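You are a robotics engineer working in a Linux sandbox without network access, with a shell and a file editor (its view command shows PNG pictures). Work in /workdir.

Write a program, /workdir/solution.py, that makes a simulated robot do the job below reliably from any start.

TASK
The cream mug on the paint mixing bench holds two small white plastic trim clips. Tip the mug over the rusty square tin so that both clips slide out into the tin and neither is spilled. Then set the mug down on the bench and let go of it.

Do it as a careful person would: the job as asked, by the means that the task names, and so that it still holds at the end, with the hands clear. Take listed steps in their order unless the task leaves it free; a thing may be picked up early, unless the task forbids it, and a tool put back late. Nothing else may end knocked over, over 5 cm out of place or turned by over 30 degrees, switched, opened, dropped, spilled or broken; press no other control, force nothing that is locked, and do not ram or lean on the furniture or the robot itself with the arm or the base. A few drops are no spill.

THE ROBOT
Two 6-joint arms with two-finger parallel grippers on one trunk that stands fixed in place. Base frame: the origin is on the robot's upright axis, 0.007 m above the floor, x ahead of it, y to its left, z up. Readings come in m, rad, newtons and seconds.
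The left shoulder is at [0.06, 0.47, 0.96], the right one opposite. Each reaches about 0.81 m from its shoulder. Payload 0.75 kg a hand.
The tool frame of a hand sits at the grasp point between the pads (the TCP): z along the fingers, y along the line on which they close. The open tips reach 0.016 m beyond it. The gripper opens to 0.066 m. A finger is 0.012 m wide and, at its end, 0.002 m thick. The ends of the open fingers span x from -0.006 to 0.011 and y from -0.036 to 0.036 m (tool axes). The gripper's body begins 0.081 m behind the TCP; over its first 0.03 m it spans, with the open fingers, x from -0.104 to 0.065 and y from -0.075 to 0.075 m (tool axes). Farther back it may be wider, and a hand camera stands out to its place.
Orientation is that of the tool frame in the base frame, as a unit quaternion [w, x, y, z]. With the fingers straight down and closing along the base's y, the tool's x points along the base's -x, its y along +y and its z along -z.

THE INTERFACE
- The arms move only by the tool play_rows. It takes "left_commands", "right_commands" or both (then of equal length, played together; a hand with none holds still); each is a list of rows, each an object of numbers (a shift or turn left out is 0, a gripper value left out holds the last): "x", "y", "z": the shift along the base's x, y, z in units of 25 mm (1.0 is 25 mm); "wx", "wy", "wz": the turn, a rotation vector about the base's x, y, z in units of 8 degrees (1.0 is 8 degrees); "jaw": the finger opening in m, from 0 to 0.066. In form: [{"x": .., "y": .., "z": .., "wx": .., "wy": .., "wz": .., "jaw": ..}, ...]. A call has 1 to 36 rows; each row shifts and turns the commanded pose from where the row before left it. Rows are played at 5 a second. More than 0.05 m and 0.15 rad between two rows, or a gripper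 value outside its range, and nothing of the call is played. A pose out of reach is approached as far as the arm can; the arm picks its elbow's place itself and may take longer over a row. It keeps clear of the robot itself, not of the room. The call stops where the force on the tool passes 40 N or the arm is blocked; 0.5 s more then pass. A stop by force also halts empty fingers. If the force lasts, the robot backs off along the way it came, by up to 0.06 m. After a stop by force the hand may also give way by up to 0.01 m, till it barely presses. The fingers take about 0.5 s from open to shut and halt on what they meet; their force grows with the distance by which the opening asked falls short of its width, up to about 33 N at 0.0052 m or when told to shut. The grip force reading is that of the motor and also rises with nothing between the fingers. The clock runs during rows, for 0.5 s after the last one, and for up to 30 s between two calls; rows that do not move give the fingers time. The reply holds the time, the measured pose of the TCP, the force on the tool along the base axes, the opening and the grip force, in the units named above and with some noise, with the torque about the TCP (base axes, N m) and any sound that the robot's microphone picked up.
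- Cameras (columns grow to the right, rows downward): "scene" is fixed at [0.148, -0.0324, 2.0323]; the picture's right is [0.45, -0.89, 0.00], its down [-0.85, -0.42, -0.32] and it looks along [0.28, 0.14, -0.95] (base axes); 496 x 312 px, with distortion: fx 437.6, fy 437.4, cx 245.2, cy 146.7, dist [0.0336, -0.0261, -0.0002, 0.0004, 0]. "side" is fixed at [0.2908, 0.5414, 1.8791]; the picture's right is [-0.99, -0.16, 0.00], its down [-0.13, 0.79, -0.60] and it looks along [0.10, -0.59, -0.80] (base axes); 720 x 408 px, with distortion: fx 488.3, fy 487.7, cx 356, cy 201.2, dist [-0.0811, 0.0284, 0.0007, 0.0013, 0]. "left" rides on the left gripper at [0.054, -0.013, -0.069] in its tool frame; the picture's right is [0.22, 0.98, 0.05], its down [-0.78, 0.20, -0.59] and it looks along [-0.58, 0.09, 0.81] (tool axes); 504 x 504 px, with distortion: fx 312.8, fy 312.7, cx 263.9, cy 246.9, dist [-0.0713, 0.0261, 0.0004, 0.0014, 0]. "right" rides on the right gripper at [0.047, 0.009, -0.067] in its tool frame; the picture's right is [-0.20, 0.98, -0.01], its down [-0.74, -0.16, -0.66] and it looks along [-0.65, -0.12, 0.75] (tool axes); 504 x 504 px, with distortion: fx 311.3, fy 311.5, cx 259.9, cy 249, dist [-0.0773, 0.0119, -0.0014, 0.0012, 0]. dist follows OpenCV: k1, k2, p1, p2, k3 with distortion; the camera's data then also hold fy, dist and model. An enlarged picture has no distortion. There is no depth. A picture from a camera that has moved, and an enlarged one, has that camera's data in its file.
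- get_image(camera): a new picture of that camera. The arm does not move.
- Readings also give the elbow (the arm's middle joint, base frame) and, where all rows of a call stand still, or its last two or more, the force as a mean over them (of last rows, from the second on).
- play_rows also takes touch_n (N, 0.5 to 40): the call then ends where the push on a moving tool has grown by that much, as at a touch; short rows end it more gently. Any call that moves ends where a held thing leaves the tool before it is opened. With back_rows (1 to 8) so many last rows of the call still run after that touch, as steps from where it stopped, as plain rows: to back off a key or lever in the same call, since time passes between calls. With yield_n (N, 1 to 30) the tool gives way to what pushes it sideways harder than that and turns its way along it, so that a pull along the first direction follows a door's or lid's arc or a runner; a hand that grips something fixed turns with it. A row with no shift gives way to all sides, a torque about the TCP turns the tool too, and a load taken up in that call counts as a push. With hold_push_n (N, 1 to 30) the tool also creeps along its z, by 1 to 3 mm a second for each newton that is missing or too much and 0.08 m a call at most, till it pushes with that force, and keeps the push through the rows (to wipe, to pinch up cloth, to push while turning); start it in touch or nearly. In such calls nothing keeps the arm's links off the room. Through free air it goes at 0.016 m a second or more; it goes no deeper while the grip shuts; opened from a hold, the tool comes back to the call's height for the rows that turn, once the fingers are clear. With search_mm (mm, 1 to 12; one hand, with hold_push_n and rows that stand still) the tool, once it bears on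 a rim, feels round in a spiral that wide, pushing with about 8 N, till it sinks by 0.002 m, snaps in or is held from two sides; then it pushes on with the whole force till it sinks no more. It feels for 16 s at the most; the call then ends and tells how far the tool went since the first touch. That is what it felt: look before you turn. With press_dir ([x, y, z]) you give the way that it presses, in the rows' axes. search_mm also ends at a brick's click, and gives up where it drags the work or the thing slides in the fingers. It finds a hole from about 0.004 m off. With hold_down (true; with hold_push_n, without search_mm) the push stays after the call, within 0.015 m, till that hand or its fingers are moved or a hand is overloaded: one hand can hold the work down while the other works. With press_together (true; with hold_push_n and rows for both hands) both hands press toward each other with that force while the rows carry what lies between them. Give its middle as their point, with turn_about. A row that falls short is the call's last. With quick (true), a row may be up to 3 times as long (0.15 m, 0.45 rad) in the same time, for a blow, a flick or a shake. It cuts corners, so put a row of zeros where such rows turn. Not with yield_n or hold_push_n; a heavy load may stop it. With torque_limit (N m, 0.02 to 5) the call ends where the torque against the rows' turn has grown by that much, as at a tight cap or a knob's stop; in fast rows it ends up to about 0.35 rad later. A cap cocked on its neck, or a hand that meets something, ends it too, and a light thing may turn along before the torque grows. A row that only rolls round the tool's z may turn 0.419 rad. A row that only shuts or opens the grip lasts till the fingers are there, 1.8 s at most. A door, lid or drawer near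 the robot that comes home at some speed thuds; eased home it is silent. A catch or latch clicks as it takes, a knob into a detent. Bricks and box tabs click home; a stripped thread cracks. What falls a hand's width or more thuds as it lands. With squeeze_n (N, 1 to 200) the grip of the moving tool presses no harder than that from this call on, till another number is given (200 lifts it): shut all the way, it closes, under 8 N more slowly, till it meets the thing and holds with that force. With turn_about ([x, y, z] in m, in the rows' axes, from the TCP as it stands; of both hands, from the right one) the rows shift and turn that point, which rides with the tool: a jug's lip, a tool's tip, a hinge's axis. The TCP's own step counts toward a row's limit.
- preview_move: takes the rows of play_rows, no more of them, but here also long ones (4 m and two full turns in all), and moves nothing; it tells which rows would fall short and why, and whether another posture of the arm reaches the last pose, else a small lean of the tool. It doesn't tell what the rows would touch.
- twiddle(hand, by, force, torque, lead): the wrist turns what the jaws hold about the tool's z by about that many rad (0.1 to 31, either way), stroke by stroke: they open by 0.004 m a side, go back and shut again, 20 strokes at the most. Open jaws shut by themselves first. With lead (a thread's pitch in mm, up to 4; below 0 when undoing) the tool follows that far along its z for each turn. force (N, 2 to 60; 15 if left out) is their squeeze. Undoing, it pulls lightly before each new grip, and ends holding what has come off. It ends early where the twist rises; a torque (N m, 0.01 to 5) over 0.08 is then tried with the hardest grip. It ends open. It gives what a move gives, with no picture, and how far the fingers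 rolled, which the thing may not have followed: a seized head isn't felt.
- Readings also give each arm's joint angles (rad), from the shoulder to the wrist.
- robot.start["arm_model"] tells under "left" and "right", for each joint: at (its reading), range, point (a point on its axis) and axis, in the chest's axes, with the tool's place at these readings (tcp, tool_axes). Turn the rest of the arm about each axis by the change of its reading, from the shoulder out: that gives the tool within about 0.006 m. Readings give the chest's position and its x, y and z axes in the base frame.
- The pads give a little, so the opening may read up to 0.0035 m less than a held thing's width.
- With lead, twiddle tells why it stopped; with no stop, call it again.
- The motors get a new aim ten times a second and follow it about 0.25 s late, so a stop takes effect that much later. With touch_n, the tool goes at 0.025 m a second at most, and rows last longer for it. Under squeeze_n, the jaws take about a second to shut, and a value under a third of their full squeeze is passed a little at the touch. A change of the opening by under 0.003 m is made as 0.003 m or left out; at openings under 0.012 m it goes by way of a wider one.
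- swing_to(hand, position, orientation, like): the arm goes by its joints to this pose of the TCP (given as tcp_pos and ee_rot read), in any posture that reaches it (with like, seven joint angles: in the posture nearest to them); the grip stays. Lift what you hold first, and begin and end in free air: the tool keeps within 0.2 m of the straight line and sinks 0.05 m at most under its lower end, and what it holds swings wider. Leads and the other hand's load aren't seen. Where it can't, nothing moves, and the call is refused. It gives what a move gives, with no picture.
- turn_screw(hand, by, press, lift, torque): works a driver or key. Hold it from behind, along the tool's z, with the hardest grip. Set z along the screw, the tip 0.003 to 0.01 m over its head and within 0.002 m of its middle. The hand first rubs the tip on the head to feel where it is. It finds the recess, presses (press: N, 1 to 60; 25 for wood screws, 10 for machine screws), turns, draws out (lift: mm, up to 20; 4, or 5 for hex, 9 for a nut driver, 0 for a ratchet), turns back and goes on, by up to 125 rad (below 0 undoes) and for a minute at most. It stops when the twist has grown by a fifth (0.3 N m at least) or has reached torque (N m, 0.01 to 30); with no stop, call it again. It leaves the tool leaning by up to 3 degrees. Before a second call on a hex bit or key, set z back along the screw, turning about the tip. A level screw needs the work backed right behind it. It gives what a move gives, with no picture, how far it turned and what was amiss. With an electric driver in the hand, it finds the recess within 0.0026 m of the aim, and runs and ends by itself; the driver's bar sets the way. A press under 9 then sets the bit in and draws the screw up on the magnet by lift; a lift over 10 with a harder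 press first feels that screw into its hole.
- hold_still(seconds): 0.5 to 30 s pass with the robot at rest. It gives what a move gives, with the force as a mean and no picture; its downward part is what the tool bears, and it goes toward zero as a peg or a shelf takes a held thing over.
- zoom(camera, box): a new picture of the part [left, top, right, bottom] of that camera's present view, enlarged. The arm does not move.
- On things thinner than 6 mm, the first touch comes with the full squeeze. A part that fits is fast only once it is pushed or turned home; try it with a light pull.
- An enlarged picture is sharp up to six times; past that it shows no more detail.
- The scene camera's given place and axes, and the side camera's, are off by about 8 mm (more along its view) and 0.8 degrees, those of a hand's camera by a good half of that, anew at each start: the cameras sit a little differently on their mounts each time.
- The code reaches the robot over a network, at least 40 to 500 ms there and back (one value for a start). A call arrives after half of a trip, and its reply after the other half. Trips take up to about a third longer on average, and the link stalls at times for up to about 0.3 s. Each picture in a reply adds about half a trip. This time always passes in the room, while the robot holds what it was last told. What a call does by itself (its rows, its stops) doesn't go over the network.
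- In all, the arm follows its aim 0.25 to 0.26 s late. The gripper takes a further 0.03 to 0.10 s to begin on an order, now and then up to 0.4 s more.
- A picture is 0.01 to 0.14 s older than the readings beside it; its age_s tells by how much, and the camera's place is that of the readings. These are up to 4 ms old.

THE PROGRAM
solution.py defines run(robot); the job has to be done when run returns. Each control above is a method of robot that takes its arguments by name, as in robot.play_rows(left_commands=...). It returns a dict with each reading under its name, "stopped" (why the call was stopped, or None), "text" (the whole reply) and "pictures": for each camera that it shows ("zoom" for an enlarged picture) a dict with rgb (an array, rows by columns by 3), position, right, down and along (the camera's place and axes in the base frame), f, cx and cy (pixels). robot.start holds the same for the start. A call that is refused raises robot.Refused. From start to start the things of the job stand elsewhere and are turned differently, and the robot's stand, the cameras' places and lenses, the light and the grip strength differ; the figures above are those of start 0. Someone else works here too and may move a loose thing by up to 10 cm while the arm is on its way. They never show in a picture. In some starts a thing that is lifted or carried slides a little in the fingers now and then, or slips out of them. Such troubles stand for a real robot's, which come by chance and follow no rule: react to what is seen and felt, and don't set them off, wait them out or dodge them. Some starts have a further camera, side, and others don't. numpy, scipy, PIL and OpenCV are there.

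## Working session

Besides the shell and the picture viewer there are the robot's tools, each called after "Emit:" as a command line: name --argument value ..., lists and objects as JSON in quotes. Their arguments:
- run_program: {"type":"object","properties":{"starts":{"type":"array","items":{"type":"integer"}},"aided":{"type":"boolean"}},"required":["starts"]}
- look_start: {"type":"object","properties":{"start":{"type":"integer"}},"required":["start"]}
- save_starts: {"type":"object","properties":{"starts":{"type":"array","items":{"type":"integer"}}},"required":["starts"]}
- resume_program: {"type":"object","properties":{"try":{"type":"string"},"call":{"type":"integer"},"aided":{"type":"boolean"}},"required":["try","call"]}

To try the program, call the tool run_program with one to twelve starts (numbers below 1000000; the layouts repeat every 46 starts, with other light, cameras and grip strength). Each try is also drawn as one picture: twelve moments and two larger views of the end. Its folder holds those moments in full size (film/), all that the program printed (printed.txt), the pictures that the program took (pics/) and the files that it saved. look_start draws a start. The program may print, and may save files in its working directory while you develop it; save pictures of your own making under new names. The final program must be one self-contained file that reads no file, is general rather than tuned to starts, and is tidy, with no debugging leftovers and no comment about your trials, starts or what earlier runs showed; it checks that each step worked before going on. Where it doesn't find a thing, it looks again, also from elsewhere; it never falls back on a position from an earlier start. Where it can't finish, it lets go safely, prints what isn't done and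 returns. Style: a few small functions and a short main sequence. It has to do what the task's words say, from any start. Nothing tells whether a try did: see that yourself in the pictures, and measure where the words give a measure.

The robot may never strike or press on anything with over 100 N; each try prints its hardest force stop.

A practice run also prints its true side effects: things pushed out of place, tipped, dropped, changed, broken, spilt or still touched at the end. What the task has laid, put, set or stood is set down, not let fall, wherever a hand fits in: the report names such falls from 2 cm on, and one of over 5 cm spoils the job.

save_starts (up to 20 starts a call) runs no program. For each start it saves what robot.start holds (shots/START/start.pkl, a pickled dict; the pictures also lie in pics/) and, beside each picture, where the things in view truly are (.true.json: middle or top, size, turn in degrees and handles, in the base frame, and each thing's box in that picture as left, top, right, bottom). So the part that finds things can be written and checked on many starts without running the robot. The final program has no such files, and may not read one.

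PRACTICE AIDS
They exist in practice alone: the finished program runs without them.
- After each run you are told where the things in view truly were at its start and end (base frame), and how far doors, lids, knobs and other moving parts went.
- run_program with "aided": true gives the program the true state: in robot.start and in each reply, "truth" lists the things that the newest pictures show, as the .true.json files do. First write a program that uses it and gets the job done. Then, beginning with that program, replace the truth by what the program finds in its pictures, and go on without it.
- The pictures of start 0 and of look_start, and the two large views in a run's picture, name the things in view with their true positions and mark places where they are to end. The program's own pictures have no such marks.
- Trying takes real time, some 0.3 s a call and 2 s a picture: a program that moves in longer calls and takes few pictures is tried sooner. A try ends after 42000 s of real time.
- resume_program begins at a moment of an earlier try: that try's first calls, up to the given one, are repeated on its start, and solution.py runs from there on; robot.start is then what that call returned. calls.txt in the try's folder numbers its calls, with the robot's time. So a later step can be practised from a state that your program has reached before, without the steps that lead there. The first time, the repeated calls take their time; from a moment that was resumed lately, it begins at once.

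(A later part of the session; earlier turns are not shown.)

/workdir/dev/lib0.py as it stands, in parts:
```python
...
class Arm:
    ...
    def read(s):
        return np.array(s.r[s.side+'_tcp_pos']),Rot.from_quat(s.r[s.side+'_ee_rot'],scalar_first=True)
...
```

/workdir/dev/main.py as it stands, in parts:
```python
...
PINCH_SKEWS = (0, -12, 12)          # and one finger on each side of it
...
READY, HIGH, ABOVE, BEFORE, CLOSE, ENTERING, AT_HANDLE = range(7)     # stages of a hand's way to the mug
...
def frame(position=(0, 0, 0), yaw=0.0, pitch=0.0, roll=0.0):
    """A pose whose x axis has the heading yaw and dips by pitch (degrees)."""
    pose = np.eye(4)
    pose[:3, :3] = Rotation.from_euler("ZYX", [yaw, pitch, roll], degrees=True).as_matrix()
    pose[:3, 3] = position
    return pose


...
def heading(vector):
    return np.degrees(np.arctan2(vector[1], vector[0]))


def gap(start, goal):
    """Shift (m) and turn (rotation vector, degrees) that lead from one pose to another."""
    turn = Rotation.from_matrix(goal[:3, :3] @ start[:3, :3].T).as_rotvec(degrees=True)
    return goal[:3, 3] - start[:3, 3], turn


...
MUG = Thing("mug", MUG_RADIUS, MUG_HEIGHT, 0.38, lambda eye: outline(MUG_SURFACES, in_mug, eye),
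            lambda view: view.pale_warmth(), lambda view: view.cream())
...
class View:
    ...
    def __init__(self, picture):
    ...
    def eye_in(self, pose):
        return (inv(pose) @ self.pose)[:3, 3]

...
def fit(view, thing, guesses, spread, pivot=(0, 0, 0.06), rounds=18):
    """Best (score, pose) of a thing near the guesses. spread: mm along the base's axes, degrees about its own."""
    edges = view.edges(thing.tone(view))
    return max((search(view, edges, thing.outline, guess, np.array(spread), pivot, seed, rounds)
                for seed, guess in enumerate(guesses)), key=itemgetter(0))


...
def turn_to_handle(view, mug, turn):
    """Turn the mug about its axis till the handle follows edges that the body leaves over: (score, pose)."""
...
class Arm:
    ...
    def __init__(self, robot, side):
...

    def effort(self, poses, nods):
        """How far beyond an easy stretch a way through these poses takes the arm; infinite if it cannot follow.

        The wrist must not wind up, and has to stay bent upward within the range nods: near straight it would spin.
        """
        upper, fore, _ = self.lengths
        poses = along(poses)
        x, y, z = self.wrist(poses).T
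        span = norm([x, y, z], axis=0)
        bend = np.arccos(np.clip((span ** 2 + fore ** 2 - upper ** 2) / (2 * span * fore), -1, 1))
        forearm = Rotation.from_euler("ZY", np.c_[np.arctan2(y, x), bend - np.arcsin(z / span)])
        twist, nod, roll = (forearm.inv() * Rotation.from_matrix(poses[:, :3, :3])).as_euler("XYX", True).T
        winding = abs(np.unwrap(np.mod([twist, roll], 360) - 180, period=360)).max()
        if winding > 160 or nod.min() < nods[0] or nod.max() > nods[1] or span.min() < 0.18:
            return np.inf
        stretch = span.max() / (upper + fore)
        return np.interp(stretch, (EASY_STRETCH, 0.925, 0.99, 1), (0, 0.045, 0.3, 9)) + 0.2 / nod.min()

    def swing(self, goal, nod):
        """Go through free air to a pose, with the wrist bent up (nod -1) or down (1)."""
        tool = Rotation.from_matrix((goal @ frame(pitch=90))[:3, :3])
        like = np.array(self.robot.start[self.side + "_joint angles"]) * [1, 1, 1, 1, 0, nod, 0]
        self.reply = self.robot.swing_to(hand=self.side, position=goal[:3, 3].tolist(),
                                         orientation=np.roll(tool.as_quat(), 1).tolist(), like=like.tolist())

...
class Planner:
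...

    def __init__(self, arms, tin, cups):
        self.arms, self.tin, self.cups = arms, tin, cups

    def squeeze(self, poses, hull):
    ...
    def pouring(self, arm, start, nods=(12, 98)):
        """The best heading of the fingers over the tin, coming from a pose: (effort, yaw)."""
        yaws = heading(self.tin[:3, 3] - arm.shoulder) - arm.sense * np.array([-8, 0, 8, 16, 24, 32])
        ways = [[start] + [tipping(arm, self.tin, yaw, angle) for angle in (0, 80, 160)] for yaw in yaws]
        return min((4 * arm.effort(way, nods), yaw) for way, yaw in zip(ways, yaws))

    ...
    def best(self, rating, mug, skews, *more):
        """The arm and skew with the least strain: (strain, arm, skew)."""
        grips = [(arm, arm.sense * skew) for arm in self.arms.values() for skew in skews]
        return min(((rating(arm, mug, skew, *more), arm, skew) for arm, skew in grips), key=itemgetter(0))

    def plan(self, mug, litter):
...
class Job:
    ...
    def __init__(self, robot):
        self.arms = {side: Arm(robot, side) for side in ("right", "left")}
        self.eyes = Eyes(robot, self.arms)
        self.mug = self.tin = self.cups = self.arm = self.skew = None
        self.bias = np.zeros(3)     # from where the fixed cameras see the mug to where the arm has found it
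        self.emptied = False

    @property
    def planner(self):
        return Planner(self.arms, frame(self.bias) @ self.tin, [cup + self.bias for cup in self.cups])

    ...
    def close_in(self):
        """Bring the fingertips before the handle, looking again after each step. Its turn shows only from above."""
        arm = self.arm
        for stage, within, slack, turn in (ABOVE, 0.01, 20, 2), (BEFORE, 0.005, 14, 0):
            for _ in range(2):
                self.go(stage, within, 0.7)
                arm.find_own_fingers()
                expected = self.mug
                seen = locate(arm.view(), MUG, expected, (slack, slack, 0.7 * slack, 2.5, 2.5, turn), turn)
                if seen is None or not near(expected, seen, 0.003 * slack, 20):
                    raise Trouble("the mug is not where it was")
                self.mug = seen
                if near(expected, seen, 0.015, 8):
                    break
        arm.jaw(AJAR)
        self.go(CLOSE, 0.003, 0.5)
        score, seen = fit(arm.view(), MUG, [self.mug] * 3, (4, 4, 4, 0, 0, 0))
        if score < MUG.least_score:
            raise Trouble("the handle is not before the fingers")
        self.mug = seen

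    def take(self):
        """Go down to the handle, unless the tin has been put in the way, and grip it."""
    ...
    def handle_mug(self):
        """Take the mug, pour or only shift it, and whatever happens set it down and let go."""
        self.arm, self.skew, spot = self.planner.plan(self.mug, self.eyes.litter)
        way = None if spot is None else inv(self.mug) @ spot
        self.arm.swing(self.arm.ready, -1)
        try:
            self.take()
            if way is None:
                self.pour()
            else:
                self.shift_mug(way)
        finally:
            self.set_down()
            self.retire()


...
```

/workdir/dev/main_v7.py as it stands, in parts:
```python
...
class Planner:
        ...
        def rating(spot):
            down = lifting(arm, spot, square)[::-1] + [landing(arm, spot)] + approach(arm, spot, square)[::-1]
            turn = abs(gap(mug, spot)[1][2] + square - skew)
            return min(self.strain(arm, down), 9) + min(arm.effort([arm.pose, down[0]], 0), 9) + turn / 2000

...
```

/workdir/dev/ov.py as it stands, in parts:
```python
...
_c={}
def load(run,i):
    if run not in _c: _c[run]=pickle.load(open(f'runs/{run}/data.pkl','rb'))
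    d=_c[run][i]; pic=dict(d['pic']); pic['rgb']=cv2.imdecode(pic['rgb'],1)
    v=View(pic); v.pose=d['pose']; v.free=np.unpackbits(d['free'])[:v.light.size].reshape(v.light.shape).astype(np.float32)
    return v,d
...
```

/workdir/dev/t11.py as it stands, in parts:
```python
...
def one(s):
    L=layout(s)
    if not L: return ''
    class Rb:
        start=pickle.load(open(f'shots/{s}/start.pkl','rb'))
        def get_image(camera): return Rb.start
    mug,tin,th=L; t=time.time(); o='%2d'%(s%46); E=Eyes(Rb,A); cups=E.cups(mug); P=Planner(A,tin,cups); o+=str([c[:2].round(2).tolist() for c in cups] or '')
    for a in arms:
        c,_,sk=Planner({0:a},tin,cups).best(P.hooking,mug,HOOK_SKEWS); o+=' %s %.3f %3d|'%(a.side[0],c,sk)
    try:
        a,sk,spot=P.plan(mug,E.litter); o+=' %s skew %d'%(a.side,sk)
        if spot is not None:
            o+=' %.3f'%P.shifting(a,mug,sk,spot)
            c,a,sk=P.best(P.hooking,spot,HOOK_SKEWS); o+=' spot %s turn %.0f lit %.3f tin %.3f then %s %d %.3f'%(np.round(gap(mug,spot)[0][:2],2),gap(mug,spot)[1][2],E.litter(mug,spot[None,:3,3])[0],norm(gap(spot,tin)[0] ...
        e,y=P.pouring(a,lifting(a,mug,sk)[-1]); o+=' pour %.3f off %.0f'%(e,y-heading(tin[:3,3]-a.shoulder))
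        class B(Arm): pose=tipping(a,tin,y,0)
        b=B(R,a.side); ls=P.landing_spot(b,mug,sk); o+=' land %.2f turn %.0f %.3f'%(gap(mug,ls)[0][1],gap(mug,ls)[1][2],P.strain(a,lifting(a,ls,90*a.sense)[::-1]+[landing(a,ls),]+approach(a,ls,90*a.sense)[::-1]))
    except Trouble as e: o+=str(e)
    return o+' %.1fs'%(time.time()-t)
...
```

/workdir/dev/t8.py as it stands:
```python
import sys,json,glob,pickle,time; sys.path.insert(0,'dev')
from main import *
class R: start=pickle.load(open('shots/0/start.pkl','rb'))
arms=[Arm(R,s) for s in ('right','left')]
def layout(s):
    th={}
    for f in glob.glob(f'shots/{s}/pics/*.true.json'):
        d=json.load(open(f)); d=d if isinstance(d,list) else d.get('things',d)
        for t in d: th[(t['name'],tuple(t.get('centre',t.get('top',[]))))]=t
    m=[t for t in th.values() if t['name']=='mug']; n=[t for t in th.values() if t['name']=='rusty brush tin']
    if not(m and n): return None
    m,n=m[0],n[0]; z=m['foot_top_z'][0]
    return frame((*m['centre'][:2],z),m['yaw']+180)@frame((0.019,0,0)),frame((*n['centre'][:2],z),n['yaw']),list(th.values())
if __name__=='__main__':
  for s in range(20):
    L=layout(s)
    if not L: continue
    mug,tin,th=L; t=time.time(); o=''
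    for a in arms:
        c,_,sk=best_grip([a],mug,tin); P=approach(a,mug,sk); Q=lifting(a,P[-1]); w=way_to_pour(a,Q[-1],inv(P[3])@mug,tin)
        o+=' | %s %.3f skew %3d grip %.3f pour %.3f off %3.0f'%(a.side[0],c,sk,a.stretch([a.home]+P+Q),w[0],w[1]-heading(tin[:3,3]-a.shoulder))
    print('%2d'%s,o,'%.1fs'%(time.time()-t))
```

View /workdir/view/c1.png

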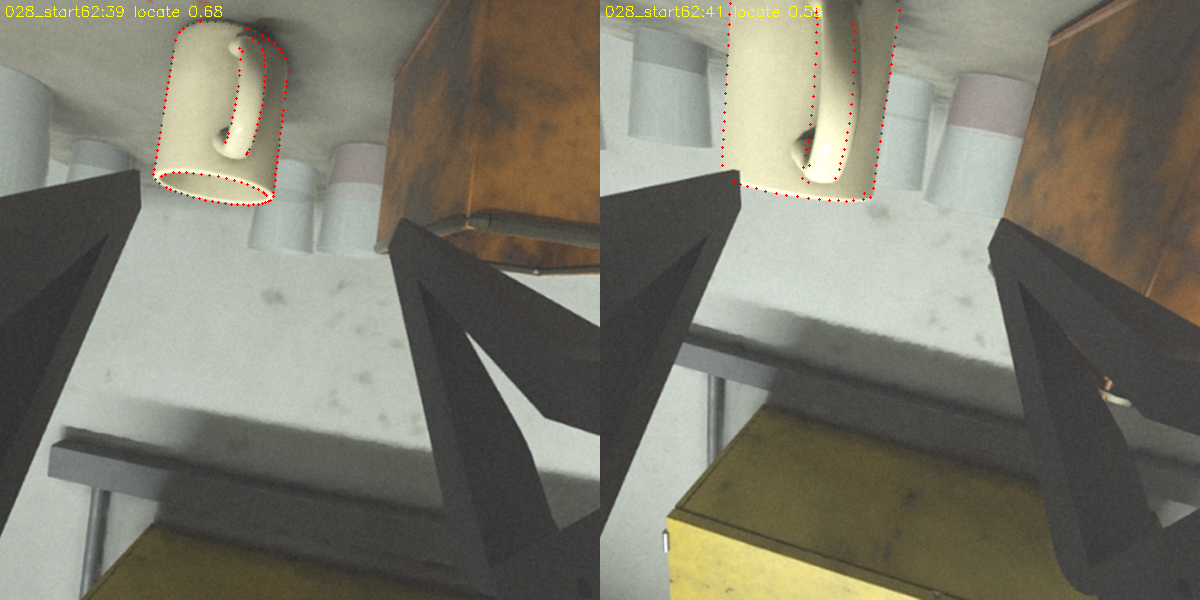

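```bash
cd /workdir && grep heard runs/028_start154/log.txt | cut -c1-200; python3 - <<'E'
s=open('dev/main.py').read()
def rep(a,b):
    global s
    assert s.count(a)==1,a
    s=s.replace(a,b)
rep("def effort(self, poses, nods):","def effort(self, poses, nods, load=1):")
rep("return np.interp(stretch, (EASY","return load * np.interp(stretch, (EASY")
rep("min((4 * arm.effort(way, nods), yaw)","min((arm.effort(way, nods, load=4), yaw)")
rep('''        """Bring the fingertips before the handle, looking again after each step. Its turn shows only from above."""
        arm = self.arm
        for stage, within, slack, turn in (ABOVE, 0.01, 20, 2), (BEFORE, 0.005, 14, 0):
''','''        """Bring the fingertips before the handle, looking again after each step. Its turn hardly shows side on."""
        arm, play = self.arm, 3 if self.skew in PINCH_SKEWS else 0
        for stage, within, slack, turn in (ABOVE, 0.01, 20, play + 2), (BEFORE, 0.005, 14, play):
''')
rep('''    def __init__(self, arms, tin, cups):
        self.arms, self.tin, self.cups = arms, tin, cups
''','''    def __init__(self, arms, tin, cups, misses):
        self.arms, self.tin, self.cups, self.misses = arms, tin, cups, misses
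''')
rep('''        """The arm and skew with the least strain: (strain, arm, skew)."""
        grips = [(arm, arm.sense * skew) for arm in self.arms.values() for skew in skews]
        return min(((rating(arm, mug, skew, *more), arm, skew) for arm, skew in grips), key=itemgetter(0))
''','''        """The arm and skew with the least strain, shunning those that have missed: (strain, arm, skew)."""
        grips = [(arm, arm.sense * skew) for arm in self.arms.values() for skew in skews]
        return min(((rating(arm, mug, skew, *more) + 0.003 * self.misses.count((arm, skew)) ** 3, arm, skew)
                    for arm, skew in grips), key=itemgetter(0))
''')
rep('''        self.emptied = False

''','''        self.misses = []            # arms and skews with which the handle was not caught
        self.emptied = False

''')
rep("[cup + self.bias for cup in self.cups])","[cup + self.bias for cup in self.cups], self.misses)")
rep('''        self.arm.swing(self.arm.ready, -1)
        try:
            self.take()
''','''        self.arm.swing(self.arm.ready, -1)
        try:
            self.misses.append((self.arm, self.skew))
            self.take()
            self.misses.pop()
''')
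open('dev/main.py','w').write(s)
E
sed -i 's/Planner(A,tin,cups)/Planner(A,tin,cups,[])/; s/Planner({0:a},tin,cups)/Planner({0:a},tin,cups,[])/' dev/t11.py; python3 dev/t11.py
cat > dev/t32.py <<'E'
"""margins of the hand-camera checks in logged runs: handle score and final score"""
import sys,glob; sys.path.insert(0,'dev')
from ov import *
import ov
from multiprocessing import Pool
def one(run):
    D=pickle.load(open(f'runs/{run}/data.pkl','rb')); o=run
    for i,d in enumerate(D):
        if d['who']=='locate' and d['thing']=='mug' and d['spread'][0] in (20,14):
            v,_=load(run,i); g=d['guesses'][0]; sk=heading(-v.eye_in(g)); play=3 if abs(sk)<25 else 0; sl=d['spread'][0]; turn=play+2*(sl==20)
            sp=(sl,sl,.7*sl,2.5,2.5,turn)
            s,p=fit(v,MUG,[g@frame(yaw=sh*turn/6) for sh in (0,0,-1,1)],sp); h,p=turn_to_handle(v,p,turn); s,p=fit(v,MUG,[p],np.minimum(sp,2))
            o+=' %s%s h%.2f s%.2f y%+.0f%s|'%('P' if play else 'H','A' if sl==20 else 'B',h,s,gap(g,p)[1][2],' LOW' if h<.3 or s<.45 else '')
        if d['who']=='close_in': o+=' C%.2f||'%d['score']
    ov._c.clear()
    return o
if __name__=='__main__':
    for o in Pool(2).imap(one,sorted(r[5:] for a in sys.argv[1:] for r in glob.glob('runs/'+a+'*'))): print(o,flush=True)
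E
timeout 500 python3 dev/t32.py 028 025 024 023 022
```

```text
51.4 r pour 4 535.5 39.7 1153.7 37.6 -20.4 128.4 w 7.2/19 F 26 e0.005 j19,-39,108 ([0.51, 0.064, 1.119], -63.0, 130)  heard: thud, thud, thud
 0 r 0.228  76| l 1.028 -76| right skew 0 0.018 spot [-0.06  0.01] turn 45 lit 0.000 tin 0.154 then left -69 0.012 pour 0.005 off 16 land 0.00 turn 21 0.007 1.9s
 1 r 0.017  62| l inf -62| right skew 62 pour 0.007 off -24 land 0.00 turn -28 0.007 0.4s
 2 r 36.028  76| l 0.090 -62| left skew -12 0.013 spot [0. 0.] turn 15 lit 0.000 tin 0.338 then left -69 0.014 pour 0.006 off 8 land 0.00 turn 21 0.011 0.7s
 3[[0.69, -0.24]] r 0.280  62| l 2.721 -90| right skew 0 0.025 spot [-0.06 -0.02] turn 0 lit 0.000 tin 0.162 then right 69 0.013 pour 0.006 off -8 land 0.00 turn -21 0.007 3.8s

 5 r 0.017  76| l 1.066 -83| right skew 76 pour 0.006 off -32 land 0.00 turn -14 0.008 0.4s
 6 r 0.684  69| l 0.727 -76| right skew 0 0.007 spot [-0.06  0.03] turn 30 lit 0.000 tin 0.247 then left -69 0.020 pour 0.010 off 0 land 0.04 turn 31 0.034 2.4s
 7 r 0.013  69| l 0.548 -83| right skew 69 pour 0.006 off -32 land -0.02 turn -21 0.007 0.5s
 8 r 36.014  69| l 0.453 -62| right skew 0 0.007 spot [-0.03  0.  ] turn 15 lit 0.000 tin 0.236 then left -76 0.022 pour 0.008 off 0 land 0.04 turn 14 0.024 0.8s
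 9 r 0.019  76| l 1.003 -69| right skew 76 pour 0.006 off -24 land -0.02 turn -14 0.008 0.4s
10 r 0.013  69| l 0.986 -90| right skew 69 pour 0.006 off -16 land -0.04 turn -21 0.007 0.5s
11 r 0.013  69| l 0.440 -76| right skew 69 pour 0.006 off -32 land 0.00 turn -21 0.008 0.5s
12 r 36.014  69| l 0.017 -69| left skew -69 pour 0.007 off 0 land 0.04 turn 21 0.009 0.5s
13 r 36.021  69| l 0.412 -62| left skew -12 0.013 spot [-0.06  0.  ] turn -0 lit 0.000 tin 0.205 then left -69 0.014 pour 0.007 off 24 land 0.00 turn 21 0.008 1.9s
14 r 0.013  69| l 0.698 -69| right skew 69 pour 0.006 off -24 land 0.00 turn -21 0.008 0.5s
15[[0.66, -0.25]] r 1.109  76| l 9.084 -76| right skew 0 0.010 spot [-0.13  0.07] turn -15 lit 0.000 tin 0.271 then left -69 0.016 pour 0.007 off 8 land 0.04 turn 21 0.008 6.0s
16 r 0.015  69| l 1.805 -62| right skew 69 pour 0.006 off 0 land -0.02 turn -11 0.007 0.4s
17 r 0.012  69| l 0.589 -90| right skew 69 pour 0.005 off -16 land 0.00 turn -21 0.007 0.4s
18 r 0.014  69| l 1.253 -83| right skew 69 pour 0.007 off -24 land 0.00 turn -21 0.007 0.5s
19 r 0.610  76| l 0.995 -62| right skew 12 0.013 spot [-0.06 -0.02] turn 30 lit 0.000 tin 0.168 then left -62 0.017 pour 0.006 off 0 land 0.00 turn 28 0.007 2.2s
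022_start12 HA h0.66 s0.59 y+3| HB h0.70 s0.53 y+0| C0.60||
022_start14 HA h0.61 s0.60 y+4| HA h0.61 s0.59 y-1| HB h0.68 s0.60 y+0| HB h0.73 s0.62 y+0| C0.53||
022_start15 PA h0.43 s0.66 y-1| PA h0.46 s0.67 y-0| PB h0.47 s0.68 y+0| C0.61|| HA h0.70 s0.60 y+1| HA h0.63 s0.60 y-0| HB h0.69 s0.60 y+0| C0.60||
022_start16 PA h0.54 s0.67 y+1| PB h0.47 s0.70 y-1| C0.66|| HA h0.75 s0.64 y+3| HB h0.44 s0.57 y+0| HB h0.89 s0.66 y-0| C0.59||
022_start17 HA h0.80 s0.64 y+2| HA h0.82 s0.64 y+1| HB h0.76 s0.59 y-0| C0.56||
022_start3 PA h0.37 s0.66 y+1| PA h0.40 s0.65 y-0| PB h0.44 s0.71 y+1| C0.63|| HA h0.65 s0.57 y+2| HA h0.74 s0.60 y+0| HB h0.51 s0.54 y+0| C0.50||
022_start4 HA h0.81 s0.62 y+0| HA h0.80 s0.61 y+3| HB h0.55 s0.52 y+0| HB h0.45 s0.58 y+0| C0.39|| PA h0.52 s0.67 y+4| PB h0.47 s0.66 y-1| PB h0.45 s0.67 y+0| C0.62|| HA h0.85 s0.65 y-0| HA h0.79 s0.65 y-0| HB h0.74 s0.66 y-0| HB h0.67 s0.72 y+0| C0.59||
022_start9 HA h0.79 s0.60 y+1| HB h0.50 s0.47 y-0| HB h0.45 s0.53 y+0| C0.48||
023_start4 HA h0.82 s0.62 y+1| HA h0.81 s0.64 y+2| HB h0.59 s0.53 y+0| HB h0.72 s0.55 y+0| C0.49||
023_start46 PA h0.48 s0.67 y-1| PA h0.45 s0.66 y-0| PB h0.41 s0.68 y+0| C0.64|| HA h0.76 s0.67 y+2| HA h0.87 s0.69 y-0| HB h0.74 s0.66 y-0| C0.58||
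023_start47 HA h0.72 s0.63 y+2| HA h0.76 s0.61 y+0| HB h0.50 s0.52 y-0| C0.46|| HA h0.77 s0.64 y+2| HA h0.79 s0.65 y-0| HB h0.71 s0.59 y-0| C0.58||
023_start48 PA h0.43 s0.67 y-2| PA h0.44 s0.64 y+0| PB h0.38 s0.67 y+1| C0.56|| HA h0.69 s0.64 y-3| HB h0.75 s0.65 y+0| C0.58||
023_start51 HA h0.86 s0.63 y+0| HA h0.82 s0.63 y+0| HB h0.71 s0.58 y-0| HB h0.63 s0.57 y-0| C0.53||
023_start52 PA h0.46 s0.65 y-1| PA h0.41 s0.63 y+0| PB h0.44 s0.64 y-1| C0.56|| HA h0.92 s0.70 y-1| HA h0.92 s0.70 y-0| HB h0.95 s0.75 y+0| C0.71||
023_start53 HA h0.80 s0.56 y-0| HA h0.77 s0.57 y+0| HB h0.53 s0.54 y-0| C0.52||
023_start54 PA h0.46 s0.67 y+1| PB h0.47 s0.62 y+0| C0.63|| HA h0.57 s0.58 y+3| HB h0.59 s0.60 y+0| HB h0.75 s0.56 y+0| C0.51||
023_start56 HA h0.62 s0.57 y-2| HA h0.62 s0.58 y+0| HB h0.38 s0.49 y-0| HB h0.43 s0.50 y-0| C0.47||
023_start59 PA h0.42 s0.64 y-1| PA h0.42 s0.66 y-0| PB h0.45 s0.68 y-1| C0.53|| HA h0.83 s0.64 y+1| HA h0.84 s0.65 y-1| HB h0.77 s0.63 y+0| HB h0.82 s0.65 y-0| C0.59||
023_start62 PA h0.46 s0.64 y-0| PA h0.52 s0.67 y-0| PB h0.47 s0.67 y-0| C0.59|| HA h0.76 s0.60 y+3| HA h0.80 s0.60 y-3| HB h0.45 s0.62 y+0| HB h0.58 s0.56 y+0| C0.54||
023_start65 PA h0.58 s0.70 y-1| PA h0.51 s0.66 y-0| PB h0.44 s0.68 y-0| C0.61|| HA h0.84 s0.66 y-4| HB h0.76 s0.62 y+0| C0.57||
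024_start47 HA h0.74 s0.62 y+1| HA h0.75 s0.63 y+2| HB h0.52 s0.50 y-0| C0.50||
024_start56 HA h0.62 s0.57 y-2| HA h0.63 s0.59 y+0| HB h0.39 s0.52 y+0| HB h0.44 s0.48 y-0| C0.49||
024_start59 PA h0.57 s0.68 y-1| PA h0.51 s0.66 y+0| PB h0.49 s0.69 y-1| C0.57|| HA h0.74 s0.61 y+1| HA h0.77 s0.63 y-0| HB h0.78 s0.63 y+0| HB h0.82 s0.63 y-0| C0.63||
024_start65 PA h0.56 s0.69 y-1| PA h0.55 s0.68 y-0| PB h0.45 s0.68 y-0| C0.60|| HA h0.83 s0.67 y-4| HB h0.75 s0.62 y+0| C0.57||
025_start101 HA h0.75 s0.63 y-1| HB h0.52 s0.57 y-0| HB h0.50 s0.54 y+0| C0.49||
025_start103 HA h0.66 s0.57 y+1| HA h0.64 s0.53 y+0| HB h0.48 s0.50 y+0| HB h0.49 s0.48 y-0| C0.45||
025_start104 HA h0.81 s0.63 y-0| HA h0.80 s0.61 y+0| HB h0.74 s0.50 y-0| C0.47||
025_start106 HA h0.77 s0.66 y+6| HA h0.71 s0.62 y+0| HB h0.76 s0.62 y+0| HB h0.73 s0.61 y+0| C0.55||
025_start108 HA h0.76 s0.65 y+3| HB h0.68 s0.62 y+0| C0.58||
025_start110 HA h0.71 s0.60 y-2| HA h0.71 s0.60 y+0| HB h0.48 s0.53 y+0| C0.51||
025_start111 PA h0.40 s0.61 y-2| PA h0.45 s0.65 y+0| PB h0.41 s0.62 y-0| C0.59|| HA h0.72 s0.61 y+4| HB h0.56 s0.53 y+0| HB h0.69 s0.57 y+0| C0.50||
025_start16 HA h0.70 s0.65 y+0| HB h0.64 s0.62 y-0| C0.60||
025_start92 PA h0.49 s0.68 y-3| PA h0.44 s0.65 y-0| PB h0.41 s0.69 y+0| C0.61|| HA h0.72 s0.61 y+5| HB h0.76 s0.59 y+0| C0.59||
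025_start94 PA h0.46 s0.63 y-1| PB h0.45 s0.63 y+1| C0.47|| HA h0.78 s0.66 y-3| HB h0.77 s0.65 y-0| C0.62||
025_start95 PA h0.39 s0.64 y+1| PA h0.44 s0.64 y+0| PB h0.45 s0.67 y+1| C0.49|| HA h0.42 s0.53 y+2| HA h0.61 s0.52 y-1| HB h0.40 s0.43 y+0 LOW| C0.44||
025_start97 HA h0.81 s0.62 y+2| HA h0.77 s0.62 y+1| HB h0.55 s0.54 y-0| HB h0.49 s0.55 y-0| C0.51||
028_start108 HA h0.76 s0.65 y+3| HB h0.67 s0.58 y+0| C0.60||
028_start154 HA h0.77 s0.63 y+4| HB h0.62 s0.57 y-0| C0.56||
028_start17 HA h0.77 s0.63 y+2| HA h0.81 s0.66 y+0| HB h0.75 s0.60 y-0| C0.55||
028_start62 HA h0.73 s0.62 y+1| HA h0.75 s0.60 y-0| HB h0.58 s0.58 y+0| C0.57|| PA h0.52 s0.66 y-4| PA h0.60 s0.68 y+0| PB h0.48 s0.66 y-2| PA h0.52 s0.66 y-4| PA h0.62 s0.69 y-0| PB h0.49 s0.65 y-2| PA h0.50 s0.65 y-4| PA h0.59 s0.68 y-0| PB h0.49 s0.68 y-2| PA h0.53 s0.65 y-4| PA h0.60 s0.67 y-0| PB h0.51 s0.66 y-2| PA h0.54 s0.68 y-4| PA h0.60 s0.67 y-0| PB h0.50 s0.69 y-2| PA h0.52 s0.67 y-4| PA h0.61 s0.68 y+0| PB h0.48 s0.66 y-2| PA h0.48 s0.66 y-4| PA h0.56 s0.67 y-0| PB h0.50 s0.68 y-2| PA h0.52 s0.66 y-4| PA h0.58 s0.68 y-0| PB h0.48 s0.68 y-2|
```

```bash
cd /workdir && cat dev/main.py dev/dbg.py > solution.py && awk 'length>120' dev/main.py
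```

```text
(no output)
```

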